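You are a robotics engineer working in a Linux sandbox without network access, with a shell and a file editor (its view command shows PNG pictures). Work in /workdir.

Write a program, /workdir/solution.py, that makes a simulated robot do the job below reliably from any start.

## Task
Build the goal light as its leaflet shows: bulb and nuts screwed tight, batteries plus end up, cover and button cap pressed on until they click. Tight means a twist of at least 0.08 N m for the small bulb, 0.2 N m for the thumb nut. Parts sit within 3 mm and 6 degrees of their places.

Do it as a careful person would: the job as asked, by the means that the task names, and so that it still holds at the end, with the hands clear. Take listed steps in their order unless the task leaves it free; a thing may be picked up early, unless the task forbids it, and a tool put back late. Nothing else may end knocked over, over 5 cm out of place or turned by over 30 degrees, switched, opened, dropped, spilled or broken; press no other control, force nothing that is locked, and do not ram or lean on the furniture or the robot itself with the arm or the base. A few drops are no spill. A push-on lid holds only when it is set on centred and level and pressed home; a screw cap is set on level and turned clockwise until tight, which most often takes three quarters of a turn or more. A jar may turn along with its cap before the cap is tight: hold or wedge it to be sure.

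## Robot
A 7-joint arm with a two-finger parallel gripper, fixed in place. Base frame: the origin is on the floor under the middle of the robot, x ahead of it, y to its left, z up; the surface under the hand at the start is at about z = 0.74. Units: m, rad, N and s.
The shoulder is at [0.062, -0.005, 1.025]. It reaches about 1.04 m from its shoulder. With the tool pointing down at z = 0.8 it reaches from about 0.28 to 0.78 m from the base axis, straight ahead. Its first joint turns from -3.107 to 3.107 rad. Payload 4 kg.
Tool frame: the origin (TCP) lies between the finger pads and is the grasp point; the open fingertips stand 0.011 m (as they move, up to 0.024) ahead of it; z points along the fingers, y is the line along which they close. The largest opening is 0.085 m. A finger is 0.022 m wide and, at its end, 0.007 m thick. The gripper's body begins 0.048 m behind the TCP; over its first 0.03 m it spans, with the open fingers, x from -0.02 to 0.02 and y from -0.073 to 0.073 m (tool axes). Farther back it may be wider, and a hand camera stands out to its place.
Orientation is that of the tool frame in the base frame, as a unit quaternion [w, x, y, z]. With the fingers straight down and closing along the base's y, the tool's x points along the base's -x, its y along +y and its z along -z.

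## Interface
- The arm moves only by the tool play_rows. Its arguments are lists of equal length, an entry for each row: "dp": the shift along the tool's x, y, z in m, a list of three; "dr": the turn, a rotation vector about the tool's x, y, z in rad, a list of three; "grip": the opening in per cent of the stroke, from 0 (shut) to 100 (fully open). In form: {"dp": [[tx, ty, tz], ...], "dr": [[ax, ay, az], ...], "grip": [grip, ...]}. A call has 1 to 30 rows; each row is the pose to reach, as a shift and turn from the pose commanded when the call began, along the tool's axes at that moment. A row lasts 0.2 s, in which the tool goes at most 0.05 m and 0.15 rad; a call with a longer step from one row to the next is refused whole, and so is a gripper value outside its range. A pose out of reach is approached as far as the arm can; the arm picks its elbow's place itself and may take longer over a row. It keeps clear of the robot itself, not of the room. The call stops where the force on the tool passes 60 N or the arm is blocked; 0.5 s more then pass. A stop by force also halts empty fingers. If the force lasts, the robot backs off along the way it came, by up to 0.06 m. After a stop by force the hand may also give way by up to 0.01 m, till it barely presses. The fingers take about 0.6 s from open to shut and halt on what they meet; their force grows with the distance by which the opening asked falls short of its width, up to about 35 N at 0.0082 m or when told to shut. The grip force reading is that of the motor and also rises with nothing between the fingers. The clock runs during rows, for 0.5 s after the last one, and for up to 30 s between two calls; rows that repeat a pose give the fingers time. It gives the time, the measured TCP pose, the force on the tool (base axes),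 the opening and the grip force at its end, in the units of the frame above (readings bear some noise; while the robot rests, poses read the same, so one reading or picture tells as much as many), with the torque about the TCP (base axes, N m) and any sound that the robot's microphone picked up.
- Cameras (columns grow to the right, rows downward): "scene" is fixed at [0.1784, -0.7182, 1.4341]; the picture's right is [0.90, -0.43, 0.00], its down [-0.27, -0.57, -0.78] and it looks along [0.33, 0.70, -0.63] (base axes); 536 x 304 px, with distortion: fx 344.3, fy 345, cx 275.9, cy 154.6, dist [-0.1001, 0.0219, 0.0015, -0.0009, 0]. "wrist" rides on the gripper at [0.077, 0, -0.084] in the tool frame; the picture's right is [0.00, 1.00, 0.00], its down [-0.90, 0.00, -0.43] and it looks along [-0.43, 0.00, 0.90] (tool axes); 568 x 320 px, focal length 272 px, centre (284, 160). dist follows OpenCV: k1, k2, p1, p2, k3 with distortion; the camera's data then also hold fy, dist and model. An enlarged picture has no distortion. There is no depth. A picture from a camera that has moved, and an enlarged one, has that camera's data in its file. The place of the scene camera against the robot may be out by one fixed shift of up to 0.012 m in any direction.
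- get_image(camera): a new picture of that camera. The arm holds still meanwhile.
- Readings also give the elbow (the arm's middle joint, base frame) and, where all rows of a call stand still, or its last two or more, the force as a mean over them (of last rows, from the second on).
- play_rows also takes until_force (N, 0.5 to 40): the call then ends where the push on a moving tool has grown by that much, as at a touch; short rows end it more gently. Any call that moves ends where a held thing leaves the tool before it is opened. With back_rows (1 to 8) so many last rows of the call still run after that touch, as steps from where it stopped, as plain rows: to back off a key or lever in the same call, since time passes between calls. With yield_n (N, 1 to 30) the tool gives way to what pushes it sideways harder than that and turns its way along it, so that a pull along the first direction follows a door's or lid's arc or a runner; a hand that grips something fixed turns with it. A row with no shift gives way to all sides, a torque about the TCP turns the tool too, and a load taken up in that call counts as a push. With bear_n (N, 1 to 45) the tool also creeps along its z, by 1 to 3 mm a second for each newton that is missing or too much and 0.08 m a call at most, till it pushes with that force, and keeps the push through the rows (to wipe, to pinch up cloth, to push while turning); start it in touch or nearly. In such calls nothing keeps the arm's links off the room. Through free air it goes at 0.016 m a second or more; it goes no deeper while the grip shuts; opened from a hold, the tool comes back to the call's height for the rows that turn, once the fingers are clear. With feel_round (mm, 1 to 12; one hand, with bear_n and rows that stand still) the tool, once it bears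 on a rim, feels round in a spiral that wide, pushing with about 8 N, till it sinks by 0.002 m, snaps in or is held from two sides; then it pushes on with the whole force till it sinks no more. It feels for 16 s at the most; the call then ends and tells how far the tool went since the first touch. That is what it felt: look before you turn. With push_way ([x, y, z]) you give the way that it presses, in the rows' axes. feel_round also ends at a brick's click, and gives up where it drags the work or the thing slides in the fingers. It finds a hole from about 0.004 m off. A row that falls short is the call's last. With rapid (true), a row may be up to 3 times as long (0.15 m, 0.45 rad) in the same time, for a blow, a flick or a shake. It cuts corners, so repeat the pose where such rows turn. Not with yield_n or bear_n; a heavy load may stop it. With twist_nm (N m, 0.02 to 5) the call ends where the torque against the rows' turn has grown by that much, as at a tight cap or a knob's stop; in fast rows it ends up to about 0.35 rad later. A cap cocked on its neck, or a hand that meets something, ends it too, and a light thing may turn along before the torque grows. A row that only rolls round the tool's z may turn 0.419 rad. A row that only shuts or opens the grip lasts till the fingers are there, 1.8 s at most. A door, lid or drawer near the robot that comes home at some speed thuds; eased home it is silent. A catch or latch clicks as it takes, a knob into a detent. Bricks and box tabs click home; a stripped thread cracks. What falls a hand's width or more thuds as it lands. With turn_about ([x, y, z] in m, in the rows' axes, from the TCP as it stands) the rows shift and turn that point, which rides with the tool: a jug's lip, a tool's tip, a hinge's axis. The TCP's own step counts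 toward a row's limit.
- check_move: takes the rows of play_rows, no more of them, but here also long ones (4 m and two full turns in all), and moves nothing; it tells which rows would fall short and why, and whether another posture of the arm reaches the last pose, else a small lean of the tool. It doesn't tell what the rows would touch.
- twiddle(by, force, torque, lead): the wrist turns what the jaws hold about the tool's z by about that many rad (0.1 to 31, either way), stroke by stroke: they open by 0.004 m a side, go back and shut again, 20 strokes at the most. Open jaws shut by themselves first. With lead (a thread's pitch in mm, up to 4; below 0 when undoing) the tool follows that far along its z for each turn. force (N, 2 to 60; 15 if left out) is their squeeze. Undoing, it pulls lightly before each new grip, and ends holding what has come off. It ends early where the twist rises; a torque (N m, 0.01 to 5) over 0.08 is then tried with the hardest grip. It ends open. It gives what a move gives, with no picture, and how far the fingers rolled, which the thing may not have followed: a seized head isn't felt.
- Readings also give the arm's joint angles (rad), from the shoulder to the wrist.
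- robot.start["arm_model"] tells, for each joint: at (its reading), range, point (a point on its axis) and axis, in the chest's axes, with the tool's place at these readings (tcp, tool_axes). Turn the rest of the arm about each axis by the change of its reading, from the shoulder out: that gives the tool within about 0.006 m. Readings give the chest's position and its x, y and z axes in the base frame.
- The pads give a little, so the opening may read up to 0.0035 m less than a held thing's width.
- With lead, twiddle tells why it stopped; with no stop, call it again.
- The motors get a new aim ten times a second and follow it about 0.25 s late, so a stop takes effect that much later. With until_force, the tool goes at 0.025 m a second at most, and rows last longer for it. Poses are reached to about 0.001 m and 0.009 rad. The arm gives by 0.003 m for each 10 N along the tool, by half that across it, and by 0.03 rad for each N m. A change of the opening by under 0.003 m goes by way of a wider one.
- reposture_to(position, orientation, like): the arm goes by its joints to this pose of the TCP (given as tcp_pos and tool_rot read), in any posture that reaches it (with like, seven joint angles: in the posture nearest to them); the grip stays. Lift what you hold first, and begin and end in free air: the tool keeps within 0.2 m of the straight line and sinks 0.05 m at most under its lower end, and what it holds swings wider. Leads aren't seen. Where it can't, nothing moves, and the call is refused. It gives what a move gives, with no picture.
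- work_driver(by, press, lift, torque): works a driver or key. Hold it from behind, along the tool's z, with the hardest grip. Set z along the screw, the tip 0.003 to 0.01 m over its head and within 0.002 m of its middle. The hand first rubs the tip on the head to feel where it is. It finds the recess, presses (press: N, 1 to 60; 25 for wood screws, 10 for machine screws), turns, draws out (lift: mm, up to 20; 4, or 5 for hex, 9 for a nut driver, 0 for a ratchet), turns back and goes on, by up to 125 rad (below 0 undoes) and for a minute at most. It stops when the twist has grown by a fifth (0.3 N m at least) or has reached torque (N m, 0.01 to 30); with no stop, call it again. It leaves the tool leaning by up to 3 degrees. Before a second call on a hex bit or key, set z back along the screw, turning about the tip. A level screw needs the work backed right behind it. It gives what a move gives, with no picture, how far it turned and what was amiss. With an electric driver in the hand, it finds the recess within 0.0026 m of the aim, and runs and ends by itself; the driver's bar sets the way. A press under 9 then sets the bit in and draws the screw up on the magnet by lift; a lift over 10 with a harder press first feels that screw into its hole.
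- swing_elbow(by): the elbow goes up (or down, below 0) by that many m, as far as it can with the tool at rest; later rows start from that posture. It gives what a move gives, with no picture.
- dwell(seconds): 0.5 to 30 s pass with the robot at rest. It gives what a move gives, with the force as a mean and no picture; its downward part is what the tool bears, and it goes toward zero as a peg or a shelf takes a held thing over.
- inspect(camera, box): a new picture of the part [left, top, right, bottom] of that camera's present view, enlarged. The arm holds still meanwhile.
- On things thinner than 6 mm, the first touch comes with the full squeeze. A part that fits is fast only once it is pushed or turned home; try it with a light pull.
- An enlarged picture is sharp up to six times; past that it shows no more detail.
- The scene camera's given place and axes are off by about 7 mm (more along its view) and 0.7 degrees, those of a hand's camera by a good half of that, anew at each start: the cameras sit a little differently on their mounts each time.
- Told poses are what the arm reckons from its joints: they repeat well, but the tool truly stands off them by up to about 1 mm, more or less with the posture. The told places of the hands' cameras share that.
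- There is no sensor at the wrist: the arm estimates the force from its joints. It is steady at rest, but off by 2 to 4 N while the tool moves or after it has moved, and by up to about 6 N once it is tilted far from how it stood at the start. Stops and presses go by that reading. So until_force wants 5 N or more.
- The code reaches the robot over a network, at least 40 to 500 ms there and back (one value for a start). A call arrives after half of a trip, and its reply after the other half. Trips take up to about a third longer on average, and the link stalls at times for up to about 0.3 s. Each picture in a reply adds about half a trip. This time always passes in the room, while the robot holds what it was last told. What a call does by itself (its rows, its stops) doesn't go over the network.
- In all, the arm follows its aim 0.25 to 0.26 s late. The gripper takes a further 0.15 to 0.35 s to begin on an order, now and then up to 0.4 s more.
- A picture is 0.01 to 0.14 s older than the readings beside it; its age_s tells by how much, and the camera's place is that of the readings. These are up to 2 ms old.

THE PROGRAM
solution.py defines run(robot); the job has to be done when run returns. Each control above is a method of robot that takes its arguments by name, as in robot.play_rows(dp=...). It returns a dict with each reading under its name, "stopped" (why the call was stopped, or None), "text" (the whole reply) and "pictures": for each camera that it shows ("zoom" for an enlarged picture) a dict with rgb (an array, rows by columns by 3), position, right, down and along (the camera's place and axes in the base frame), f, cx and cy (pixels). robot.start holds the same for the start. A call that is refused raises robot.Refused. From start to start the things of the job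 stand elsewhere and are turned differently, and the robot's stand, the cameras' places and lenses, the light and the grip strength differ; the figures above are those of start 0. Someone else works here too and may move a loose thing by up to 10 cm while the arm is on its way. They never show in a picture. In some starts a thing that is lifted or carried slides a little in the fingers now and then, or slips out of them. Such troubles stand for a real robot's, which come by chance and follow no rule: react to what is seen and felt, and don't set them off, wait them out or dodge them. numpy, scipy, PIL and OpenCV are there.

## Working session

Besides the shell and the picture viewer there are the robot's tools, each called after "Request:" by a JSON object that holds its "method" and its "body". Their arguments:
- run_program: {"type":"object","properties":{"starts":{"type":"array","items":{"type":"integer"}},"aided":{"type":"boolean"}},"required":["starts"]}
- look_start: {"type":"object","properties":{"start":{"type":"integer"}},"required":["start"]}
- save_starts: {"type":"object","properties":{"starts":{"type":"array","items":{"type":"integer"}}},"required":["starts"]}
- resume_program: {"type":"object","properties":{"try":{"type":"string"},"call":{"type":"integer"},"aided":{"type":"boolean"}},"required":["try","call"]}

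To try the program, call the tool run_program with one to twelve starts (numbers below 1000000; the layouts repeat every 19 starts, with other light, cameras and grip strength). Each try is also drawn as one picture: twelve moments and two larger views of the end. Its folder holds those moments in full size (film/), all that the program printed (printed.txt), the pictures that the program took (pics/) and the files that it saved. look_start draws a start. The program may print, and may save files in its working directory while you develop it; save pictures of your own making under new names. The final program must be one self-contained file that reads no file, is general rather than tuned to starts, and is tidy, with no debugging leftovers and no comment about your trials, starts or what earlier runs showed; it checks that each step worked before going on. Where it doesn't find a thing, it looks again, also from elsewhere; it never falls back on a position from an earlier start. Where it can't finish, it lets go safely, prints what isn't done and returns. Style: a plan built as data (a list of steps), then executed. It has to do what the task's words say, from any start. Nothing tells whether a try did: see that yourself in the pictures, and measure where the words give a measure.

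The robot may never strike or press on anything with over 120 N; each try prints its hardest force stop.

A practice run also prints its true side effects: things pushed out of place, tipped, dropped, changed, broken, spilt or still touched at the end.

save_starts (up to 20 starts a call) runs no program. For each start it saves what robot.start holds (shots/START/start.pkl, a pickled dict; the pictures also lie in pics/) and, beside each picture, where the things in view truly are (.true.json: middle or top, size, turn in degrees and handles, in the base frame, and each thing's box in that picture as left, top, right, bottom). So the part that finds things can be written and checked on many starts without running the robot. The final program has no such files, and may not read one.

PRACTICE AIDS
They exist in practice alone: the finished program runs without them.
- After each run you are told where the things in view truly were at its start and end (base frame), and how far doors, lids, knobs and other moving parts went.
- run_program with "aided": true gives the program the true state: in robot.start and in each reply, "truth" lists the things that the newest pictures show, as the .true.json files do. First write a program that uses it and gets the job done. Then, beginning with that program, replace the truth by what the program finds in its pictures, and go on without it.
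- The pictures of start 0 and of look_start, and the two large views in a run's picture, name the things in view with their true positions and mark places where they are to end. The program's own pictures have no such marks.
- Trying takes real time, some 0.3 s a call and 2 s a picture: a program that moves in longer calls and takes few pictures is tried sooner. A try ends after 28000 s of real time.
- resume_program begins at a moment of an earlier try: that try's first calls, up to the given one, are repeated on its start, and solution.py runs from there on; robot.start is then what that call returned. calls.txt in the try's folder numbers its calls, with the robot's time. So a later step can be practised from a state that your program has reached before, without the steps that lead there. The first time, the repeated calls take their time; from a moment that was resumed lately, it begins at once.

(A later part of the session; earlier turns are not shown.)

```bash
cd /workdir; cat src/e_bench.py src/f_grasps.py
```

```text
# ---------------------------------------------------------------- the table

CELL = 3.0
GRID = np.stack(np.meshgrid(np.arange(270, 1020, CELL), np.arange(-660, 840, CELL), indexing="ij"), -1)
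ON_TABLE = (4, 4, 0, 0, 0, 0.1)


def level(height):
    return np.dstack([GRID, np.full(GRID.shape[:2], TABLE + height)])


def layers(views, colour, height):
    """For each view, the colour of the grid's cells at this height and whether it shows them."""
    pixels = [view.project(level(height)) for view in views]
    return (np.array([view.sample(view.colour(colour), p) for view, p in zip(views, pixels)]),
            np.array([view.sample(view.clear, p) > 0.99 for view, p in zip(views, pixels)]))


def chart(views, colour, height):
    shares, shown = layers(views, colour, height)
    return ((shares * shown).sum(0) / np.maximum(shown.sum(0), 1)).astype(np.float32)


def opened(mask):
    return cv2.morphologyEx(mask.astype(np.uint8), cv2.MORPH_OPEN, np.ones((3, 3)))


def find_base(views, fitted):
    """The base, from the largest purple patch and then from its edges."""
    purple = opened(chart(views, BASE.colour, PLATE) > 0.4)
    patches = cv2.findContours(purple, cv2.RETR_EXTERNAL, cv2.CHAIN_APPROX_NONE)[0]
    if patches:
        columns, rows = max(patches, key=cv2.contourArea)[:, 0].T
        corners = cv2.boxPoints(cv2.minAreaRect(GRID[rows, columns].astype(np.float32)))
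        x, y = min(corners[1] - corners[0], corners[2] - corners[1], key=norm)
        middle = BASE_SHAPE.middle * (1, 1, 0)
        poses = [pose((*corners.mean(0), TABLE), turn(0, 0, atan2(y, x) + half + off)) @ pose(-middle)
                 for half in (0, pi) for off in (-0.06, -0.03, 0, 0.03, 0.06)]
        base = search(views, BASE, poses, 24, step=3)
        if fit(views, base, ON_TABLE, [part.carried(base.pose) for part in fitted], reach=4) > 0.25:
            return base
    raise Mishap("the base is not to be seen")


def calibrate(views, base):
    """Corrects the camera's mount and the base's place from views of the base from three sides."""
    places = np.hstack([search([view], BASE, [base.pose], 22).pose[:2, 3] for view in views])
    rows = np.vstack([np.hstack([np.eye(2), -view.tool[:2, :2]]) for view in views])
    x, y, forward, sideways = np.linalg.lstsq(rows, places, rcond=None)[0]
    base.pose[:2, 3] = x, y
    views[0].camera.mount = views[0].camera.mount @ pose(CAMERA[:3, :3].T @ (forward, sideways, 0))
    return [fit(views, base, (10, 10, 0, 0, 0, 0.05), reach=reach, mount=(4, 4, 4, 0.01, 0.01, 0.01))
            for reach in (6, 4, 2.5)][-1]


def likelihood(views, kind):
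    """For each cell, how much the colours round it are those of this kind standing there."""
    total = 0
    for colour, height, inner, outer, weight in kind.cues:
        ticks = np.arange(-(outer // CELL), outer // CELL + 1) * CELL
        distance = np.hypot(ticks, ticks[:, None])
        ring = ((distance >= inner) & (distance <= outer)).astype(np.float32)
        total = total + weight * cv2.filter2D(chart(views, colour, height), -1, ring / ring.sum())
    return total


def peaks(values, count):
    """The places and values of the highest local maxima."""
    tops = np.argwhere((values >= cv2.dilate(values, np.ones((9, 9)))) & (values > 0.1))
    best = sorted(map(tuple, tops), key=lambda cell: -values[cell])[:count]
    return [(GRID[cell], values[cell]) for cell in best]


def resting(kind, place, headings, fall=(0, 0)):
    """The poses, one for each heading, of a thing that rests with its middle over the place."""
    thing = Thing(kind, pose(axes=turn(0, fall[0], 0) @ turn(0, 0, fall[1])))
    frame = shifted(thing.pose, (*-thing.middle[:2], -thing.floor))
    return [pose(place, turn(0, 0, angle)) @ frame for angle in headings]


def measure(views, thing, others, span=6):
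    """Corrects the place of a thing that rests where it does; returns its edges' support."""
    thing.pose = search(views, thing.kind, [thing.pose], span, others, step=1.5).pose
    turning = 0.1 * bool(thing.kind.period or slant(thing.pose) > 0.5)
    return fit(views, thing, (4, 4, 0, 0, 0, turning), others, reach=3)


class Bench:
    """What is known of the things on the table."""

    def __init__(self):
        self.base = None
        self.fitted = []         # parts on the base, in its frame
        self.loose = []
        self.mistaken = []       # things that a closer look did not bear out
        self.clutter = np.empty((0, 3))
        self.area = None         # the part of the table that the kit was spread over

    @property
    def parts(self):
        return [part.carried(self.base.pose) for part in self.fitted]

    def things(self, but=None):
        return [thing for thing in (self.base, *self.parts, *self.loose) if thing and thing is not but]

    def obstacles(self, but=None):
        return np.vstack([self.clutter] + [thing.hull for thing in self.things(but)])

    def recognise(self, views):
        """Finds the loose things of the kit, and charts whatever else stands on the table."""
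        self.loose = []
        ground = cv2.blur(chart(views, "foreign", 10), (51, 51)) < 0.7
        ground &= self.base.distance(level(10)) > 8
        candidates = list(self.standing(views, ground.copy()))
        self.accept(candidates, 1.0)
        self.accept(candidates + list(self.fallen(views, ground)), 0.75)
        note("   found", *[f"{t.kind.name[-5:]}:{t.merit:.2f}" + "L" * int(slant(t.pose) > 0.5) + "P" * int(t.floor > 750) for t in self.loose], things=self.things())  #D
        if self.area is None:
            self.area = cv2.convexHull(np.float32([thing.middle[:2] for thing in self.things()]))[:, 0]
        self.chart_clutter(views)

    def standing(self, views, ground):
        """Candidates, with their merits, for the things that stand on the table."""
        for kind in filter(self.missing, LOOSE_KINDS):
            for place, cue in peaks(likelihood(views, kind) * ground, kind.count + 5):
                poses = resting(kind, (*place, TABLE), np.arange(0, kind.period or 0.1, 0.13))
                merit, thing = self.judge(views, kind, poses, 12, cue)
                yield merit, thing
                if merit > 1.15:
                    ground &= thing.distance(level(10)) > 3

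    def fallen(self, views, ground):
        """Candidates for missing parts that have toppled, or have dropped onto the base."""
        plate = self.base.distance(level(10)) < 0
        for thing in self.loose:
            ground &= thing.distance(level(10)) > 5
        for thing in (self.base, *self.parts):
            plate &= ~thing.shape.holds(apply(inv(thing.pose), level(PLATE + 2)))
        for kind in filter(self.missing, LOOSE_KINDS):
            size = int(max(kind.shape.height, 24) / CELL)
            for floor, region, falls in ((0, ground, kind.falls), (PLATE, plate, ((0, 0), *kind.falls))):
                shares = np.minimum(*[chart(views, name, floor + 15) for name in (kind.colour, "foreign")])
                blobs = cv2.blur(shares * region, (size, size)) - 1.5 * cv2.blur(shares, (2 * size, 2 * size))
                for (place, cue), fall in product(peaks(3 * blobs, 4), falls):
                    span = 2 * pi if fall[0] else kind.period or 0.1
                    for headings in np.array_split(np.arange(0, span, 0.16), ceil(span / pi)):
                        poses = resting(kind, (*place, TABLE + floor), headings, fall)
                        yield self.judge(views, kind, poses, 21, cue)

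    def missing(self, kind):
        return kind.count - sum(thing.kind is kind for thing in self.fitted + self.loose)

    def judge(self, views, kind, poses, span, cue):
        """The thing that fits best near these poses, and how well its edges and colour bear it out."""
        views = [view for view in views if view.shows(Thing(kind, poses[0]).hull).mean() > 0.3]
        thing = search(views, kind, poses, span, self.things(), step=3)
        edges = measure(views, thing, self.things(), span=0)
        doubts = sum(wrong.kind is kind and norm(wrong.pose - thing.pose) < 12 for wrong in self.mistaken)
        remote = ramp(norm(thing.middle - self.base.middle), 420, 600)
        colour = tint(views, thing, self.things())
        looks = edges + 0.4 * ramp(colour, 0.03, 0.35) + 0.1 * (colour - 0.7) + 0.2 * min(cue, 1)
        return looks - 0.25 * doubts - 0.2 * remote, thing

    def accept(self, candidates, least):
        for merit, thing in sorted(candidates, key=lambda candidate: -candidate[0]):
            alone = all(other.distance(thing.middle) > 3 for other in self.loose)
            alone &= not any(thing.overlaps(other) for other in self.things())
            if merit > least and alone and self.missing(thing.kind):
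                self.loose.append(thing)
                thing.merit = merit  #D

    def chart_clutter(self, views):
        """Carves out the space through which some view sees the table; the rest may be filled."""
        filled = (chart(views, "foreign", 10) > 0.6) & (GRID[..., 0] > self.area[:, 0].min() - 10)
        for thing in self.things():
            filled &= thing.distance(level(10)) > 12
        filled, tops = opened(filled) > 0, level(0)
        for height in range(10, 280, 20):
            shares, shown = layers(views, "foreign", height)
            filled &= opened(filled & ~(shown & (shares < 0.3)).any(0)) > 0
            tops[filled, 2] = TABLE + height + 15
        tops = tops[::3, ::3].reshape(-1, 3)
        self.clutter = tops[tops[:, 2] > TABLE]

    def unchanged(self, view):
        """Whether all the loose things that the picture ought to show are still in their places."""
        nudges = 2.0 * np.array(list(product((-1, 0, 1), (-1, 0, 1), (0,))))
        return all(support([view], thing, self.things(thing), 1.0, nudges).max() > 0.2
                   for thing in self.loose if view.shows(thing.corners).all())
# ---------------------------------------------------------------- ways to take hold

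PINCH = 8.0    # how far behind the fingertips the hand's axis crosses the part's


@dataclass
class Grasp:
    grip: Grip
    spin: float      # the turn about the part's own axis, which leaves it looking the same
    lean: float      # of the hand against the part, about the closing line
    opening: float

    def poses(self, thing):
        """The pose of the hand, and of the part in it."""
        grip, part = self.grip, thing.pose @ pose(axes=turn(0, 0, self.spin))
        tips = fingers(grip.width, -50)
        hold = (pose((0, 0, grip.tips + PINCH), hand_axes(grip.yaw, self.lean))
                @ pose((0, 0, PINCH - fingertip(grip.width))))
        if abs(self.lean) < 1:
            hold = backed(hold, max(0, 2 - lowest(hold, tips, 0)))
        frame = backed(part @ hold, max(0, 2 - lowest(part @ hold, tips, thing.floor)))
        return frame, inv(frame) @ part


def workable(frame, opening, floor):
    """Whether the hand is upright enough for its housing to stay off the floor."""
    return frame[2, 2] < -np.cos(0.95) and lowest(frame, hand(opening)[6:], floor) > 8


def setting_down(load, opening):
    """The hand pose over the origin that rests its load on the table, as upright as may be."""
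    lean = atan2(load.pose[0, 2], -load.pose[2, 2])
    for tipped in sorted({0, *(side * fall[0] for fall in load.kind.falls for side in (-1, 1))}, key=abs):
        axes = hand_axes(0, lean - tipped)
        part = load.carried(pose(axes=axes))
        frame = pose((*-part.middle[:2], TABLE - part.floor), axes)
        if workable(frame, opening, TABLE):
            return frame
    return None


def grasps(thing, points, grips, leans):
    """The ways of taking the thing that the arm reaches and that touch nothing else, best first.

    Each comes with the slant in which the thing could then be set down.
    """
    ranked = []
    for grip, spin in product(grips, np.arange(0, 2 * pi - 0.01, thing.kind.period or pi / 24)):
        closing = thing.pose[:3, :3] @ turn(0, 0, spin + grip.yaw)[:, 1]
        if abs(closing[2]) > (0.07 if not thing.kind.period else 0.2):
            continue
        for lean in leans:
            if (thing.pose[:3, :3] @ hand_axes(spin + grip.yaw, lean))[2, 2] > -0.5:
                continue
            frame, hold = Grasp(grip, spin, lean, 0).poses(thing)
            if not (workable(frame, grip.width, thing.floor) and reachable(frame)):
                continue
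            down = setting_down(Thing(thing.kind, hold), grip.width)
            if down is None or overreach(raised(frame, 25)) > 0:
                continue
            tilt = max(norm(split(frame)[0]), norm(split(down)[0]))
            for spare in (18, 9):
                opening = min(grip.width + spare, STROKE)
                room = min(clearance([frame], opening, points), 14)
                cost = 6 * tilt + 0.7 * abs(roll(frame)) + 2 * (opening - grip.width < 12)
                ranked.append((cost - room, room, slant(down @ hold), Grasp(grip, spin, lean, opening)))
    return [entry[1:] for entry in sorted(ranked, key=lambda entry: entry[0])]


def seat_grasp(thing, points):
    """The best grasp from which the part can go straight onto its seat, if there is a good one."""
    return next((grasp for room, _, grasp in grasps(thing, points, thing.kind.grips[:1], (0,)) if room > 3), None)


def righting_grasp(thing, points):
    """The best grasp from which a toppled part can be set down more upright, if there is one."""
    options = grasps(thing, points, thing.kind.grips, np.arange(-3.1, 3.2, 0.1))
    return next((grasp for room, left, grasp in options if room > 3 and left < slant(thing.pose) - 0.5), None)


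def carrying_grasp(thing, points):
    """The best of all grasps, to take the part to a better place."""
    options = grasps(thing, points, thing.kind.grips, np.arange(-3.1, 3.2, 0.1))
    if not options or options[0][0] < -2:
        raise Mishap(f"there is no way to take hold of the {thing.kind.name}")
    return options[0][2]


def free_spot(bench, load, opening, near):
    """A pose in which the hand can set its load down on the table, to be taken again well."""
    points, down = bench.obstacles(), setting_down(load, opening)
    if down is None:
        raise Mishap(f"the {load.kind.name} cannot be set down as it is held")
    next_grasp = seat_grasp if slant(down @ load.pose) < 0.5 else righting_grasp
    places = [place for place in GRID[::6, ::6].reshape(-1, 2)
              if 400 < norm(place) < 690 and cv2.pointPolygonTest(bench.area, tuple(place), True) > -10
              and bench.base.distance(np.array([*place, TABLE + 10])) > 30]
    room = {tuple(place): norm(points[:, :2] - place, axis=1).min() for place in places}
    wanted = load.shape.radius + 50
    for place in sorted(room, key=lambda p: norm(near - p) / 10 - min(room[p], wanted))[:60]:
        frames = [pose((*place, 0), turn(0, 0, yaw)) @ down for yaw in np.arange(0, 2 * pi, pi / 8)]
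        for frame in sorted(frames, key=lambda frame: abs(roll(frame))):
            if (reachable(frame) and reachable(backed(frame, 60)) and clearance([frame], opening, points, load) > 12
                    and next_grasp(load.carried(frame), points)):
                return frame
    raise Mishap("there is no free spot on the table")
```

```bash
cd /workdir; cat src/g_builder.py src/h_plan.py
```

```text
# ---------------------------------------------------------------- the work

STATIONS = ((510, 100, 0.12), (510, -180, 0.12), (720, -160, 0.44),
            (720, 110, 0.44), (720, 380, 0.44), (510, 380, 0.12))
HOME = pose((520, 60, 1050), hand_axes(pi))
NUDGES = ((0, 0), (0, 0), (1, 0), (-1, 0), (0, 1), (0, -1), (2, 0), (-2, 0))


@dataclass(frozen=True)
class Screw:
    pitch: float
    swing: float     # the hand turns this far to either side, which keeps it clear of other parts
    strokes: int     # quick strokes with a light grip before the tightening
    tight: float     # N m that it has to withstand
    firm: float      # N m for the last stroke, as far as the fingers can give that


@dataclass(frozen=True)
class Step:
    """Heights are those of the part's underside above the table."""
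    name: str
    kind: Kind
    at: tuple
    heading: float
    looks: tuple     # heights at which the part is lined up by eye
    rim: float       # where it lands if it misses
    entry: float     # how far it goes in by itself
    home: float
    screw: Screw = None
    click: bool = False

    def seat(self, height):
        swing = self.screw.swing if self.screw else 0
        return pose((*self.at, height), turn(0, 0, self.heading + swing))


class Builder:
    def __init__(self, robot):
        self.arm = Arm(robot)
        self.camera = Camera(self.arm)
        self.bench = Bench()
        self.load = None         # the part in the hand, in the tool frame
        self.surveys = 0
        self.calibrated = False
        self.unsure = True       # whether the table has to be looked over before going on
        self.begun = None        # the last step whose part was carried to its seat

    @property
    def held(self):
        return self.load.carried(self.arm.pose)

    # ------------------------------------------------------------ getting about

    def travel(self, goal, opening=None):
        """Up, across and down again, just high enough to clear what stands in the way."""
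        start, points = self.arm.aim, self.bench.obstacles()
        widest = max(self.arm.opening, opening or 0)
        bodies = hand(widest) + [self.load] * bool(self.load)
        for height in np.arange(max(start[2, 3], goal[2, 3]), 1125, 12):
            leave = within_reach(raised(start, height - start[2, 3]))
            arrive = within_reach(backed(goal, height - goal[2, 3]))
            way = [leave] + path(leave, arrive, 20)
            if all(lowest(frame, bodies) > 25 and clearance([frame], widest, points, self.load) > 14
                   for frame in way):
                break
        self.arm.move(leave, pace=25)
        if not self.load:
            self.arm.raise_elbow()
        self.arm.move(arrive, goal, grip=opening)

    # ------------------------------------------------------------ looking

    def survey(self):
        """Looks over the whole table, each time from somewhat different places."""
        phase = 2.4 * self.surveys
        shift = 35 * min(self.surveys, 1) * np.array([np.cos(phase) - 0.5, np.sin(phase)])
        self.surveys += 1
        views = []
        for x, y, lean in STATIONS:
            axes = hand_axes(pi, lean)
            eye = (*np.add((x, y), shift), TABLE + 430)
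            station = within_reach(pose(eye - axes @ CAMERA[:3, 3], axes))
            if views:
                self.arm.raise_elbow()
                self.arm.move(station)
            else:
                self.travel(station, opening=0)
            views.append(self.camera.look())
        if self.camera.wood is None:
            self.camera.wood = np.median([view.chroma()[0][20:180] for view in views], (0, 1, 2))
        self.bench.base = find_base(views, self.bench.fitted)
        if not self.calibrated:
            self.calibrate()
            for view in views:
                view.hide_fingers()
        self.bench.recognise(views)

    def calibrate(self):
        base, views = self.bench.base, []
        for yaw, high in ((1, 1), (0.5, 1), (0.5, 0), (1, 0), (1.5, 0), (1.5, 1)):
            station = pose((0, -60 * high, 94 + 140 * high), hand_axes(yaw * pi))
            self.arm.move(base.pose @ station, grip=STROKE)
            views.append(self.camera.look(base.corners if high else apply(base.pose, arc(55, PLATE)[:, :3])))
        self.calibrated = calibrate(views, base) > 0.7
        note("   calibrated", self.calibrated, base.pose[:2, 3], self.camera.mount[:3, 3])  #D
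        _REC.log[0][1]["camera"] = self.camera.mount, self.camera.wood  #D
        if not self.calibrated:
            self.camera.mount = np.eye(4)
            raise Mishap("the views of the base do not agree")

    def confirm(self, thing):
        """Takes a close look at a loose thing, which corrects its place."""
        view, others = self.camera.look(thing.corners), self.bench.things(thing)
        expected = Thing(thing.kind, thing.pose)
        edges = measure([view], thing, others, span=9)
        note("   confirm", thing.kind.name, thing.pose[:2, 3], edges, things=[thing])  #D
        if edges < 0.4:
            self.bench.mistaken.append(expected)
            raise Mishap(f"no {thing.kind.name} is where one was expected")

    def watch_base(self, step, points, others):
        """A picture of the seat and these points, which corrects the place of the base."""
        base, others = self.bench.base, self.bench.parts + others
        around = apply(base.pose, arc(42, PLATE, step.at)[:, :3])
        view = self.camera.look(np.vstack([points, around]))
        seen = search([view], BASE, [base.pose], 4.5, others, step=1.5)
        edges = fit([view], seen, (3, 3, 0, 0, 0, 0.01), others)
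        note("   base", edges, (seen.pose @ step.seat(0) - base.pose @ step.seat(0))[:2, 3], 1e3 * heading(seen.pose), things=[seen])  #D
        if edges < 0.3:
            raise Mishap("the base is not where it was")
        base.pose = seen.pose
        return view

    def watch_load(self, view):
        """Corrects the pose of the part in the hand, which may have slid."""
        held, axes, others = self.held, self.arm.pose[:3, :3], self.bench.things()
        part = search([view], held.kind, [held.pose], 2, others, axes[:, :2], step=1)
        edges = fit([view], part, (1.5, 1, 0.2, 0.01, 0.005, 0.01), others, axes, reach=1.2)
        pinch = apply(self.arm.pose, (0, 0, fingertip(self.arm.opening) - PINCH))
        poses = [raised(turned(held.pose, turn(*axes[:, 1] * angle), pinch), -drop)
                 for angle in np.arange(-0.3, 0.31, 0.1) for drop in range(-3, 16, 3)]
        slid = search([view], held.kind, poses, 6, others, axes[:, :1], step=1.5)
        slid_edges = fit([view], slid, (3, 1, 3, 0.01, 0.1, 0.01), others, axes, reach=1.5)
        rel = lambda t: np.r_[axes.T @ (t.pose - held.pose)[:3, 3], 100 * (axes.T @ rotvec(t.pose @ inv(held.pose)))[1]].round(1)  #D
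        note("   load", edges, rel(part), "|", slid_edges, rel(slid), self.arm.opening, "SLID" * int(slid_edges > edges + 0.15), things=[part, slid])  #D
        if slid_edges > edges + 0.15:
            part, edges = slid, slid_edges
        if edges < 0.3:
            raise Mishap(f"the {part.kind.name} is not in the fingers as it should be")
        self.load.pose = inv(self.arm.pose) @ part.pose

    def view_seat(self, step):
        """The part as it is seen in or on its seat, if it is there."""
        def seated(height):
            return self.bench.base.pose @ step.seat(height)

        expected = Thing(step.kind, seated(step.home))
        view = self.watch_base(step, expected.corners, [expected])
        others, turning = self.bench.things(), 0.08 * bool(step.kind.period)
        heights = np.arange(step.home, step.rim + 1, 1.5)
        inside = search([view], step.kind, [seated(height) for height in heights], 0, others, step=1.5)
        edges = fit([view], inside, (0.6, 0.6, 3, 0.03, 0.03, turning), others)
        askew = search([view], step.kind, [seated(height) for height in heights[::2]], 9, others, step=1.5)
        askew_edges = fit([view], askew, (3, 3, 3, 0.15, 0.15, 2 * turning), others, reach=4)
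        rel = lambda t: np.r_[(inv(seated(step.home)) @ t.pose)[:3, 3], 100 * rotvec(inv(seated(step.home)) @ t.pose)].round(1)  #D
        note("   seat", edges, rel(inside), "|", askew_edges, rel(askew), tint([view], inside, others), things=[inside, askew])  #D
        part, edges = (askew, askew_edges) if askew_edges > edges + 0.15 else (inside, edges)
        return part if edges > 0.4 and tint([view], part, others) > 0.15 else None

    def sits(self, step, part, highest):
        """Whether the part is centred, level and rightly turned in its seat, and low enough."""
        off = inv(self.bench.base.pose @ step.seat(highest)) @ part.pose
        return norm(off[:2, 3]) < 2.5 and off[2, 3] < 2.2 and norm(rotvec(off)) < 0.085

    # ------------------------------------------------------------ taking and putting down

    def fetch(self, kind):
        """Takes a part so that it can go onto its seat, by way of a free spot if need be."""
        for _ in range(5):
            choice = [thing for thing in self.bench.loose if thing.kind is kind]
            if not choice:
                raise Mishap(f"no {kind.name} is to be seen")
            thing = min(choice, key=lambda thing: norm(thing.middle - self.bench.base.middle))
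            points = self.bench.obstacles(thing)
            grasp = seat_grasp(thing, points)
            self.take(thing, grasp or righting_grasp(thing, points) or carrying_grasp(thing, points))
            if grasp:
                return
            self.put_down()
        raise Mishap(f"the {kind.name} could not be stood within easy reach")

    def take(self, thing, grasp):
        def approach(height):
            frame = grasp.poses(thing)[0]
            return within_reach(backed(frame, height - lowest(frame, fingers(grasp.opening, -50))))

        top = thing.corners[:, 2].max() - TABLE
        note("  take", thing.kind.name, "slant", slant(thing.pose), "lean", grasp.lean, "roll", roll(grasp.poses(thing)[0]), "open", grasp.opening, "room", clearance([grasp.poses(thing)[0]], grasp.opening, self.bench.obstacles(thing)))  #D
        self.travel(approach(max(150 * -grasp.poses(thing)[0][2, 2], top + 50)), grasp.opening)
        self.confirm(thing)
        if not self.bench.unchanged(self.camera.look()):
            raise Mishap("something has been moved")
        self.arm.move(approach(top + 14))
        self.confirm(thing)
        frame = grasp.poses(thing)[0]
        self.arm.move(approach(top + 5))
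        if self.arm.touch(frame, force=9, pace=5):
            raise Mishap(f"the fingers met something on their way to the {thing.kind.name}")
        self.arm.set_grip(grasp.grip.width - grasp.grip.squeeze)
        note("   closed", self.arm.opening, (self.arm.pose - frame)[:3, 3])  #D
        if not -4 < self.arm.opening - grasp.grip.width < 2:
            self.arm.set_grip(grasp.opening)
            raise Mishap(f"the fingers did not close on the {thing.kind.name}")
        self.bench.loose.remove(thing)
        self.arm.sounds.clear()
        self.load = Thing(thing.kind, inv(self.arm.pose) @ frame @ grasp.poses(thing)[1])
        self.load.pose[1, 3] = 0
        self.watch_load(self.camera.look(self.held.corners))

    def let_go(self, spare=9.0):
        part, self.load = self.held, None
        self.arm.set_grip(self.arm.opening + spare + 2)
        return part

    def put_down(self):
        """Rests the part in the hand on a free spot of the table."""
        frame = free_spot(self.bench, self.load, self.arm.opening + 12, self.arm.pose[:2, 3])
        self.travel(raised(frame, 20))
        self.arm.touch(raised(frame, -10), force=5, pace=2)
        part = self.let_go()
        note("  put down", part.pose[:3, 3], slant(part.pose), part.floor)  #D
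        if slant(part.pose) < 0.5:
            part.pose = pose(part.pose[:3, 3], turn(0, 0, heading(part.pose)))
        self.bench.loose.append(Thing(part.kind, raised(part.pose, TABLE - part.floor)))

    def empty_hand(self):
        """Draws the hand up a little, and puts down whatever is still between the fingers."""
        lift = np.clip(TABLE + 150 - self.arm.aim[2, 3], 1, 60)
        self.arm.move(within_reach(raised(self.arm.aim, lift)), pace=15)
        if self.arm.opening < self.arm.grip + 1.5:
            self.load = None
        if self.load:
            self.put_down()

    # ------------------------------------------------------------ fitting

    def over_seat(self, step, height, nudge=(0, 0)):
        """The hand pose that holds the part at this height over its seat."""
        return self.bench.base.pose @ step.seat(height) @ inv(self.load.pose) @ pose((*nudge, 0))

    def line_up(self, step, height, nudge=(0, 0)):
        self.watch_load(self.watch_base(step, self.held.corners, [self.held]))
        self.arm.settle(self.over_seat(step, height, nudge), self.load.pose[:3, 3])

    def insert(self, step):
        """Brings the part over its seat and lowers it till it is in."""
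        self.begun = step
        self.travel(self.over_seat(step, step.looks[0]))
        for height in step.looks[1:]:
            self.line_up(step, height)
        for nudge in NUDGES:
            self.line_up(step, step.rim + 2.5, nudge)
            height = np.inf
            while self.held.pose[2, 3] - TABLE < height - 0.4:
                height = self.held.pose[2, 3] - TABLE
                touched = self.arm.touch(raised(self.arm.aim, step.entry - 1.5 - height), force=7)
                note("   down", touched, self.held.pose[2, 3] - TABLE, (self.held.pose - self.bench.base.pose @ step.seat(0))[:2, 3], self.arm.sounds)  #D
                if self.held.pose[2, 3] - TABLE < step.entry + 1.5:
                    return self.held
            self.arm.move(raised(self.arm.aim, step.looks[-1] - height), pace=10)
        raise Mishap(f"the {step.kind.name} does not go in")

    def screw(self, step, part):
        """Runs the part down its thread in quick strokes, then tightens it."""
        arm, screw, grip = self.arm, step.screw, step.kind.grips[0]
        axis, sweep = part.pose[:3, 3], 2 * screw.swing
        if self.load:
            arm.move(turned(arm.aim, turn(0, 0, -sweep), axis))
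            self.let_go(spare=7)
        height = (step.entry + step.home) / 2 + grip.tips + fingertip(grip.width)
        start = pose((*axis[:2], TABLE + height), hand_axes(heading(self.bench.base.pose @ step.seat(0))))
        wide, light = grip.width + 9, grip.width - 3
        arm.move(start, grip=wide)
        angles = np.linspace(0, sweep, ceil(sweep / 0.4) + 1)
        rows = [(angle, light) for angle in angles] + [(angle, wide) for angle in angles[::-1]]
        count = int(screw.strokes * ramp(axis[2] - TABLE, step.home, step.entry - 1))
        batch = 30 // len(rows)
        for done in range(1, count, batch):
            strokes = rows * min(batch, count - done)
            stopped = arm.play([arm.aim @ pose(axes=turn(0, 0, angle)) for angle, _ in strokes],
                               [opening for _, opening in strokes])
            if stopped:
                raise Mishap(f"the turning was cut short ({stopped})")

        def tighten(torque):
            arm.move(raised(start, (step.home - step.entry) / 2 + 0.5), grip=wide)
            stopped = arm.twiddle(by=sweep - 0.08, force=15, torque=torque, lead=screw.pitch)
            note("   twiddle", torque, stopped[:9], arm.sounds)  #D
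            return "twist" in stopped

        if not any(tighten(screw.tight) for _ in range(12)):
            raise Mishap(f"the {step.kind.name} does not come tight")
        tighten(screw.firm)

    def click(self, step, part):
        """Presses the part home, with the fingertips on its top if the grip is not enough."""
        arm = self.arm
        if self.load:
            if not arm.heard("snap"):
                arm.touch(raised(arm.aim, TABLE + step.home - 7 - part.pose[2, 3]), force=16, pace=0.8)
                note("   pressed", self.held.pose[2, 3] - TABLE, arm.sounds)  #D
            part = self.let_go()
        for force in (25, 40):
            if not arm.heard("snap"):
                above = pose(part.pose[:3, 3] + UP * (part.shape.height + fingertip(0) + 8), arm.aim[:3, :3])
                arm.move(above)
                arm.set_grip(0)
                arm.touch(raised(above, -32), force=force, pace=1.0)
                note("   pressed on top", arm.pose[2, 3] - fingertip(0) - part.shape.height - TABLE, arm.sounds)  #D
        if not arm.heard("snap"):
            raise Mishap(f"the {step.kind.name} does not click")

    def viewpoint(self, step, axes):
        """A hand pose right over the seat, with the fingertips clear of the part in it."""
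        top = step.seat(step.home + step.kind.shape.height + 45)
        return within_reach(pose((self.bench.base.pose @ top)[:3, 3], axes))

    def left_in_seat(self, step):
        """After a mishap: the part if it is in its seat; if it lies askew there, it counts as loose."""
        grip = step.kind.grips[0]
        axes = (self.bench.base.pose @ step.seat(0))[:3, :3] @ hand_axes(grip.yaw)
        self.travel(self.viewpoint(step, axes), min(grip.width + 18, STROKE))
        known, self.bench.loose = self.bench.loose, []
        part = self.view_seat(step)
        self.bench.loose = [thing for thing in known if not part or part.distance(thing.middle) > 0]
        if part and self.sits(step, part, step.entry):
            return part
        self.bench.loose += [part] * bool(part)
        return None

    def install(self, step):
        part = None
        if self.unsure:
            self.empty_hand()
            self.survey()
            if self.begun is step:
                part = self.left_in_seat(step)
        self.unsure = True
        if not part:
            self.fetch(step.kind)
            part = self.insert(step)
        if step.screw:
            self.screw(step, part)
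        elif step.click:
            self.click(step, part)
        elif self.load:
            self.let_go()
        self.arm.move(self.viewpoint(step, self.arm.aim[:3, :3]), pace=25)
        part = self.view_seat(step)
        if not (part and self.sits(step, part, step.home)):
            raise Mishap(f"the {step.kind.name} does not sit in its place")
        self.bench.fitted.append(Thing(step.kind, step.seat(step.home)))
        self.unsure = False
# ---------------------------------------------------------------- the plan

BULB_THREAD = Screw(pitch=3, swing=1.2, strokes=6, tight=0.11, firm=0.14)
NUT_THREAD = Screw(pitch=1, swing=0.49, strokes=40, tight=0.23, firm=0.33)
PLAN = [
    Step("screw in the bulb", BULB, (0, 0), pi, (70, 52), rim=44, entry=37, home=28.5, screw=BULB_THREAD),
    Step("set the reflector", REFLECTOR, (0, 0), -pi / 2, (90, 52), rim=44, entry=28, home=28),
    Step("set the lens", LENS, (0, 0), pi, (98, 44), rim=35, entry=28, home=28),
    Step("set the guard", GUARD, (0, 0), pi / 2, (134, 48), rim=39.5, entry=28, home=28),
    Step("screw on the first nut", NUT, STUDS[0], 1.5 * pi, (72, 49), rim=39.5, entry=38, home=31.5, screw=NUT_THREAD),
    Step("screw on the second nut", NUT, STUDS[1], 0.5 * pi, (72, 49), rim=39.5, entry=38, home=31.5, screw=NUT_THREAD),
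    Step("put in the first battery", BATTERY, CELLS[0], pi / 2, (85, 66), rim=58, entry=30, home=30),
    Step("put in the second battery", BATTERY, CELLS[1], pi / 2, (95, 66), rim=58, entry=30, home=30),
    Step("press on the cover", COVER, HOLDER, pi / 2, (94, 66), rim=58, entry=50.5, home=48, click=True),
    Step("press on the button cap", CAP, BUTTON, pi, (70, 50), rim=40.5, entry=36, home=32.5, click=True),
]


def run(robot):
    builder, todo, mishaps = Builder(robot), list(PLAN), 0
    builder.arm.reposture(HOME)
    while todo and mishaps < 6:
        try:
            note("==", todo[0].name)  #D
            checkpoint(builder, todo[0])  #D
            builder.install(todo[0])
            todo.pop(0)
        except (Mishap, robot.Refused) as mishap:
            note("!!!!")  #D
            print(f"Could not {todo[0].name}: {mishap}.")
            mishaps += 1
    builder.empty_hand()
    builder.travel(HOME)
    for step in todo:
        print(f"Not done: {step.name}.")
```

```bash
cd /workdir; cat tools/devtail.py tools/load.py tools/build.py tools/ed.py tools/n.sh; ls runs dev tools; nproc
```

```text
# ---- development harness
import pickle as _pickle, traceback as _tb, time as _time
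def _pack(o):
    o = dict(o)
    if o.get("pictures"):
        o["pictures"] = {k: {**v, "rgb": cv2.imencode(".png", np.ascontiguousarray(v["rgb"]))[1].tobytes()} for k, v in o["pictures"].items()}
    return o
class _Recorder:
    def __init__(s, robot):
        s._r, s.Refused, s.start = robot, robot.Refused, robot.start
        s.log, s.t = [("start", {}, _pack(robot.start))], robot.start.get("t", 0)
    def __getattr__(s, name):
        f = getattr(s._r, name)
        def call(**kw):
            try: o = f(**kw)
            except s.Refused as e:
                s.log.append((name, kw, str(e))); raise
            s.log.append((name, kw, _pack(o))); s.t = o.get("t", s.t)
            return o
        return call
_REC = None
_LINES = []
_QUIET = ()
_print = print
def print(*a):
    _print(*a)
    if not str(a[0]).startswith("["): _LINES.append(" ".join(map(str, a)))
def note(*a, things=()):
    if things: _REC.log[0][1].setdefault("trace", []).append((len(_REC.log) - 1, a[0].strip(), [(t.kind.name, t.pose.copy()) for t in things]))
    if a[0].strip() in _QUIET: return _LINES.append(" ".join(map(str, [f"[{len(_REC.log)-1} {_REC.t:.0f}s]", *[np.round(x, 2).tolist() if isinstance(x, (np.ndarray, float, np.floating)) else x for x in a]])))
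    _LINES.append(" ".join(map(str, [f"[{len(_REC.log)-1} {_REC.t:.0f}s]", *[np.round(x, 2).tolist() if isinstance(x, (np.ndarray, float, np.floating)) else x for x in a]])))
    if a[0].strip() in ("!!!!",): print(f"[{len(_REC.log)-1} {_REC.t:.0f}s]", *[np.round(x, 2).tolist() if isinstance(x, (np.ndarray, float, np.floating)) else x for x in a])
_run = run
def run(robot):
    global _REC
    _REC = _Recorder(robot)
    try: _run(_REC)
    except Exception: print(_tb.format_exc())
    finally: _pickle.dump(_REC.log, open("log.pkl", "wb")); open("notes.txt", "w").write("\n".join(_LINES) + "\n")
    print("cpu", round(_time.process_time()), "sim", round(_REC.t), "calls", len(_REC.log))
def _state(b):
    T = lambda ts: [(t.kind.name, t.pose) for t in ts]
    be = b.bench
    return dict(call=len(_REC.log) - 1, aim=b.arm.aim, grip=b.arm.grip, mount=b.camera.mount, wood=b.camera.wood, base=be.base.pose,
                fitted=T(be.fitted), loose=T(be.loose), clutter=be.clutter, area=be.area)
def checkpoint(b, step):
    if b.unsure: return
    _REC.log[0][1][step.name] = _pickle.loads(_pickle.dumps(_state(b)))
import glob,pickle,types
_src=''.join(open(f).read() for f in sorted(glob.glob('/workdir/src/[a-z]_*.py')))
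exec(compile(_src,'main','exec'))
np.set_printoptions(suppress=True,precision=2,linewidth=200)
def mkview(cam,item,opening=85):
    n,p,q,c=item[:4]
    return View(cam,c,pose(np.array(p)*1e3,Rotation.from_quat([*q[1:],q[0]]).as_matrix()),item[4] if len(item)>4 else opening)
def overlay(v,things,others=(),sc=1.5,gamma=0.8,mask=True):
    im=cv2.resize(((v.image/255).clip(0,1)**gamma*255).astype(np.uint8),None,fx=sc,fy=sc,interpolation=cv2.INTER_CUBIC)
    if mask:
        cs,_=cv2.findContours(cv2.resize((v.clear<.5).astype(np.uint8),im.shape[1::-1]),cv2.RETR_LIST,cv2.CHAIN_APPROX_NONE); cv2.drawContours(im,cs,-1,(0,255,255),1)
    for t in things:
        for u in (v.contour(t,[o for o in (*things,*others) if o is not t])[1]+.5)*sc-.5: cv2.circle(im,(int(round(u[0])),int(round(u[1]))),1,(0,255,0),-1)
    return im
def sheet(ims,cols,fn='/workdir/view/a.png'):
    H=max(i.shape[0] for i in ims); W=max(i.shape[1] for i in ims); rows=(len(ims)+cols-1)//cols
    M=np.zeros((rows*H,cols*W,3),np.uint8)
    for k,i in enumerate(ims):
        r,c=divmod(k,cols); M[r*H:r*H+i.shape[0],c*W:c*W+i.shape[1]]=i
    cv2.imwrite(fn,M[:,:,::-1])
def unpack(o):
    if isinstance(o,dict) and o.get('pictures'):
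        o=dict(o); o['pictures']={k:{**v,'rgb':cv2.imdecode(np.frombuffer(v['rgb'],np.uint8),cv2.IMREAD_UNCHANGED)} for k,v in o['pictures'].items()}
    return o
def readlog(run): return pickle.load(open(glob.glob(f'/workdir/runs/{run}*/log.pkl')[0],'rb'))
def logviews(log,cam):
    "call index -> View"
    out={}
    for i,(name,kw,o) in enumerate(log):
        if isinstance(o,str): continue
        if 'tcp_pos' in o:
            w,x,y,z=o['tool_rot']; tool=pose(1e3*np.array(o['tcp_pos']),Rotation.from_quat((x,y,z,w)).as_matrix()); op=1e3*o['opening']
        if name in('get_image','inspect') and kw['camera']=='wrist':
            out[i]=View(cam,list(unpack(o)['pictures'].values())[0],tool,op)
    return out
def note(*a,things=()): print(*[np.round(x,2).tolist() if isinstance(x,(np.ndarray,float,np.floating)) else x for x in a])

KINDS={k.name:k for k in (*LOOSE_KINDS,BASE)}
def logcam(log):
    cam=Camera(None); cam.mount,cam.wood=log[0][1]['camera']; return cam
def traced(log,k): return [(what,[Thing(KINDS[n],p) for n,p in ts]) for i,what,ts in log[0][1].get('trace',[]) if i==k]
def show(run,ks,cols=3,sc=0.9,pick=lambda ts:ts[:1],fn='/workdir/view/a.png'):
    log=readlog(run); V=logviews(log,logcam(log)); ims=[]
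    for k in ks:
        k=max(j for j in V if j<=k); im=overlay(V[k],[t for w,ts in traced(log,k) for t in pick(ts)],sc=sc,mask=False)
        cv2.putText(im,str(k),(4,16),0,0.55,(255,255,0),2); ims.append(im)
    sheet(ims,cols,fn)
import glob,sys,re
src=''.join(open(f).read().rstrip('\n')+'\n\n\n' for f in sorted(glob.glob('/workdir/src/[a-z]_*.py')))
if 'final' in sys.argv:
    src=''.join(l for l in src.splitlines(True) if not l.rstrip().endswith('#D')).rstrip('\n')+'\n'
else:
    for f in sys.argv[1:]: src+=open(f).read()
    src+=open('/workdir/tools/devtail.py').read()
open('/workdir/solution.py','w').write(src); compile(src,'s','exec'); print(len(src.splitlines()),'lines')
def sub(p,a,b,n=1):
    p='/workdir/'+p; s=open(p).read(); assert a in s,(p,a); open(p,'w').write(s.replace(a,b) if n==0 else s.replace(a,b,n))
def between(p,a,b,new):
    p='/workdir/'+p; s=open(p).read(); i=s.index(a); j=s.index(b,i) if b else len(s); open(p,'w').write(s[:i]+new+s[j:])
#!/bin/bash
# n.sh run from to
awk -v a=$2 -v b=$3 '{ if (match($0,/^\[[0-9]+/)) k=substr($0,2,RLENGTH-1)+0; if (k>=a && k<=b) print }' /workdir/runs/$1*/notes.txt | sed 's/  */ /g; s/, / /g' | cut -c1-150
dev:
survey.py

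runs:
002_start0
003_start0
004_start0
005_start0
006_start0
007_start0
008_start0
009_start13
009_start17
009_start6
010_start0
011_start0
012_start0
013_start0
014_start0
014_start6
016_start19
016_start20
016_start21
016_start22
016_start23
016_start24
016_start25
016_start26
016_start28
017_start27
017_start29
017_start30
017_start31
017_start32
017_start33
017_start34
017_start35
017_start36
017_start37
018_start0
018_start25
019_start0
019_start1
019_start2
019_start3
020_start1
020_start4
020_start5
020_start6
020_start7
020_start8

tools:
build.py
cal0.py
cal1.py
cal2.py
cal3.py
chk1.py
data.py
devtail.py
dims.py
dims2.py
dims3.py
dump.py
ed.py
exhead.py
exlib.py
geo.py
load.py
lst.py
mont.py
n.sh
py
sheet.py
2
```

```bash
cd /workdir; cat runs/020_start4/notes.txt | cut -c1-170 | head -150; cat runs/020_start4/printed.txt | head -20
```

```text
[1 8s] == screw in the bulb
[27 46s]    calibrated True [570.4, 34.88] [5.1, -2.33, -7.42]
[27 46s]    found n cap:1.50 lens:1.40 cover:1.33 b nut:1.33 b nut:1.31 ector:1.27 bulb:1.27 ttery:1.18  rest:1.17 guard:1.17 ttery:1.16
[27 46s]   take bulb slant 0.0 lean 0 roll 0.0 open 46 room 40.0
[30 59s]    confirm bulb [382.25, -85.84] 0.72
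[33 62s]    confirm bulb [382.0, -85.71] 0.7
[36 67s]    closed 27.6 [0.1, 0.11, -0.1]
[37 67s]    load 0.65 [-0.3, 0.2, -0.1, 0.2] | 0.65 [-0.2, 0.2, -0.2, 0.5] 27.6 
[40 72s]    base 0.83 [0.52, -0.22] 3.5
[40 72s]    load 0.57 [1.5, -0.0, 0.1, -0.1] | 0.57 [0.4, -0.0, 1.8, 0.6] 27.3 
[45 78s]    base 0.84 [-0.21, 0.22] 1.06
[45 78s]    load 0.47 [-0.1, 0.1, 0.1, -0.1] | 0.51 [4.4, 0.1, 2.5, 19.8] 27.3 
[50 86s]    down False 39.17 [0.1, 0.61] []
[51 87s]    down False 39.07 [0.07, 0.56] []
[53 89s]    base 0.82 [-2.04, -0.61] 5.97
[53 89s]    load 0.58 [-0.0, -0.1, 0.1, -0.1] | 0.6 [-1.0, -0.2, 1.6, 0.3] 27.3 
[55 93s]    down True 38.9 [-0.02, 0.65] []
[56 95s]    down False 38.9 [0.05, 0.6] []
[57 96s] !!!!
Could not screw in the bulb: a move was cut short (fell short).
[57 96s] == screw in the bulb
[58 98s] !!!!
Could not screw in the bulb: a move was cut short (fell short).
[58 98s] == screw in the bulb
[63 108s]   put down [431.9, -12.21, 742.5] 0.0 742.49
[76 128s]    found n cap:1.43 lens:1.39 b nut:1.33 cover:1.28 b nut:1.25 ttery:1.23  rest:1.18 ector:1.18 bulb:1.16 guard:1.12 ttery:1.08
[79 140s]    base 0.86 [-1.79, 1.46] 19.61
[79 140s]    seat 0.14 [0.4, -0.2, 2.1, -0.4, 0.2, -0.0] | 0.66 [-10.9, 0.4, -6.5, -0.9, 6.2, -0.1] 0.3799999952316284
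[79 140s]   take bulb slant 0.06 lean 0 roll 1.14 open 46 room 7.13
[82 144s]    confirm bulb [570.68, 41.77] 0.56
[85 146s]    confirm bulb [571.75, 44.25] 0.64
[88 152s]    closed 21.7 [0.13, 0.05, 1.63]
[89 153s] !!!!
Could not screw in the bulb: the fingers did not close on the bulb.
[89 153s] == screw in the bulb
[103 175s]    found n cap:1.49 lens:1.43 b nut:1.33 b nut:1.33 cover:1.26 ector:1.22 ttery:1.19 bulb:1.16  rest:1.16 ttery:1.14 guard:1.12
[106 188s]    base 0.86 [-1.84, 0.38] 22.98
[106 188s]    seat 0.12 [0.2, -0.1, 2.6, -0.2, 0.6, 0.0] | 0.66 [-11.0, 1.2, -6.2, 1.1, 5.7, -0.0] 0.4099999964237213
[106 188s]   take bulb slant 0.06 lean 0 roll 1.01 open 46 room 7.48
[109 192s]    confirm bulb [572.02, 41.66] 0.6
[112 194s]    confirm bulb [573.42, 43.99] 0.65
[115 199s]    closed 21.7 [0.34, 0.48, 1.14]
[116 201s] !!!!
Could not screw in the bulb: the fingers did not close on the bulb.
[116 201s] == screw in the bulb
[130 222s]    found n cap:1.48 lens:1.41 cover:1.32 b nut:1.31 b nut:1.28 ector:1.26  rest:1.24 bulb:1.16 guard:1.14 ttery:1.09 ttery:1.08
[133 235s]    base 0.86 [-1.4, -0.3] 20.24
[133 235s]    seat 0.12 [0.4, 0.1, 2.2, 0.8, 0.3, 0.0] | 0.63 [-11.0, 0.0, -6.5, -1.6, 5.9, -0.1] 0.4099999964237213
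[133 235s]   take bulb slant 0.06 lean 0 roll 1.14 open 46 room 7.4
[136 239s]    confirm bulb [570.27, 41.85] 0.56
[139 241s]    confirm bulb [571.82, 44.42] 0.63
[142 246s]    closed 21.7 [0.21, -0.14, 1.49]
[143 248s] !!!!
Could not screw in the bulb: the fingers did not close on the bulb.
[143 248s] == screw in the bulb
[150 260s]    elbow 0.66 0.66 [-0.09, 0.06, 0.1]
[153 264s]    elbow 0.64 0.38 [-0.06, 0.06, 0.38]
[159 272s]    found n cap:1.42 lens:1.37 b nut:1.33 cover:1.27 ttery:1.23  rest:1.22 ector:1.22 b nut:1.21 bulb:1.18 ttery:1.15 guard:1.09
[162 285s]    base 0.86 [-0.62, 2.01] 22.83
[162 285s]    seat 0.16 [-0.1, -0.1, -1.5, 0.2, -0.1, 0.0] | 0.63 [-9.2, 1.4, -6.2, 2.0, 1.0, -0.0] 0.47999998927116394
[162 285s]   take bulb slant 0.02 lean 0 roll 1.01 open 46 room 7.77
[165 289s]    confirm bulb [571.99, 41.47] 0.6
[168 291s]    confirm bulb [573.24, 43.46] 0.6
[171 296s]    closed 21.7 [0.59, 0.86, 0.77]
[172 298s] !!!!
Could not screw in the bulb: the fingers did not close on the bulb.
Not done: screw in the bulb.
Not done: set the reflector.
Not done: set the lens.
Not done: set the guard.
Not done: screw on the first nut.
Not done: screw on the second nut.
Not done: put in the first battery.
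Not done: put in the second battery.
Not done: press on the cover.
Not done: press on the button cap.
[57 96s] !!!!
Could not screw in the bulb: a move was cut short (fell short).
[58 98s] !!!!
Could not screw in the bulb: a move was cut short (fell short).
[89 153s] !!!!
Could not screw in the bulb: the fingers did not close on the bulb.
[116 201s] !!!!
Could not screw in the bulb: the fingers did not close on the bulb.
[143 248s] !!!!
Could not screw in the bulb: the fingers did not close on the bulb.
[172 298s] !!!!
Could not screw in the bulb: the fingers did not close on the bulb.
Not done: screw in the bulb.
Not done: set the reflector.
Not done: set the lens.
Not done: set the guard.
Not done: screw on the first nut.
Not done: screw on the second nut.
Not done: put in the first battery.
Not done: put in the second battery.
```

```bash
cd /workdir; tools/n.sh 020_start8 330 900 | grep -v "twiddle" | head -130
```

```text
[332 868s] confirm battery cover [556.04 -163.29] 0.85
[335 870s] confirm battery cover [555.82 -163.06] 0.85
[338 875s] closed 46.8 [0.28 -0.04 0.44]
[339 875s] load 0.82 [-0.3 0.0 -0.1 -0.2] | 0.82 [-0.3 0.0 -0.2 -0.2] 46.8 
[342 880s] base 0.62 [-0.06 -0.2] -8.69
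[342 880s] load 0.75 [-0.2 -0.0 -0.0 0.0] | 0.75 [-0.2 -0.0 0.0 0.0] 46.8 
[344 882s] base 0.74 [-0.11 0.28] -8.08
[344 882s] load 0.72 [-0.0 -0.0 0.0 0.0] | 0.72 [-0.0 -0.0 0.0 0.0] 46.8 
[346 887s] down False 49.27 [0.6 0.04] []
[347 890s] pressed 47.97 ['heard: snap']
[350 893s] base 0.78 [0.25 0.3] -6.02
[350 893s] seat 0.74 [0.2 -0.2 -0.3 0.5 -0.2 -0.0] | 0.74 [0.2 -0.2 -0.4 0.5 -0.2 -0.0] 0.3799999952316284
[350 893s] == press on the button cap
[350 893s] take button cap slant 0.0 lean 0 roll 0.0 open 58 room 22.53
[352 897s] elbow 0.61 0.13 [0.07 0.11 0.14]
[354 900s] confirm button cap [549.91 -285.17] 0.88
[357 902s] confirm button cap [550.1 -284.88] 0.84
[360 906s] closed 39.1 [-0.1 0.08 0.25]
[361 906s] load 0.74 [-0.1 -0.2 0.1 0.0] | 0.74 [-0.2 -0.2 0.2 -0.1] 39.1 
[363 912s] !!!!
Could not press on the button cap: a move was cut short (stopped in row 10: the held thing left the tool; the commanded pose is now the measured one).
[363 912s] == press on the button cap
[377 931s] found rest:1.35 n cap:1.35
[380 940s] base 0.29 [-0.09 0.63] 54.95
[380 940s] !!!!
Could not press on the button cap: the base is not where it was.
[380 940s] == press on the button cap
[394 960s] found rest:1.35 n cap:1.33
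[397 969s] base 0.3 [1.47 1.18] 35.02
[397 969s] !!!!
Could not press on the button cap: the base is not where it was.
Not done: press on the button cap.
```

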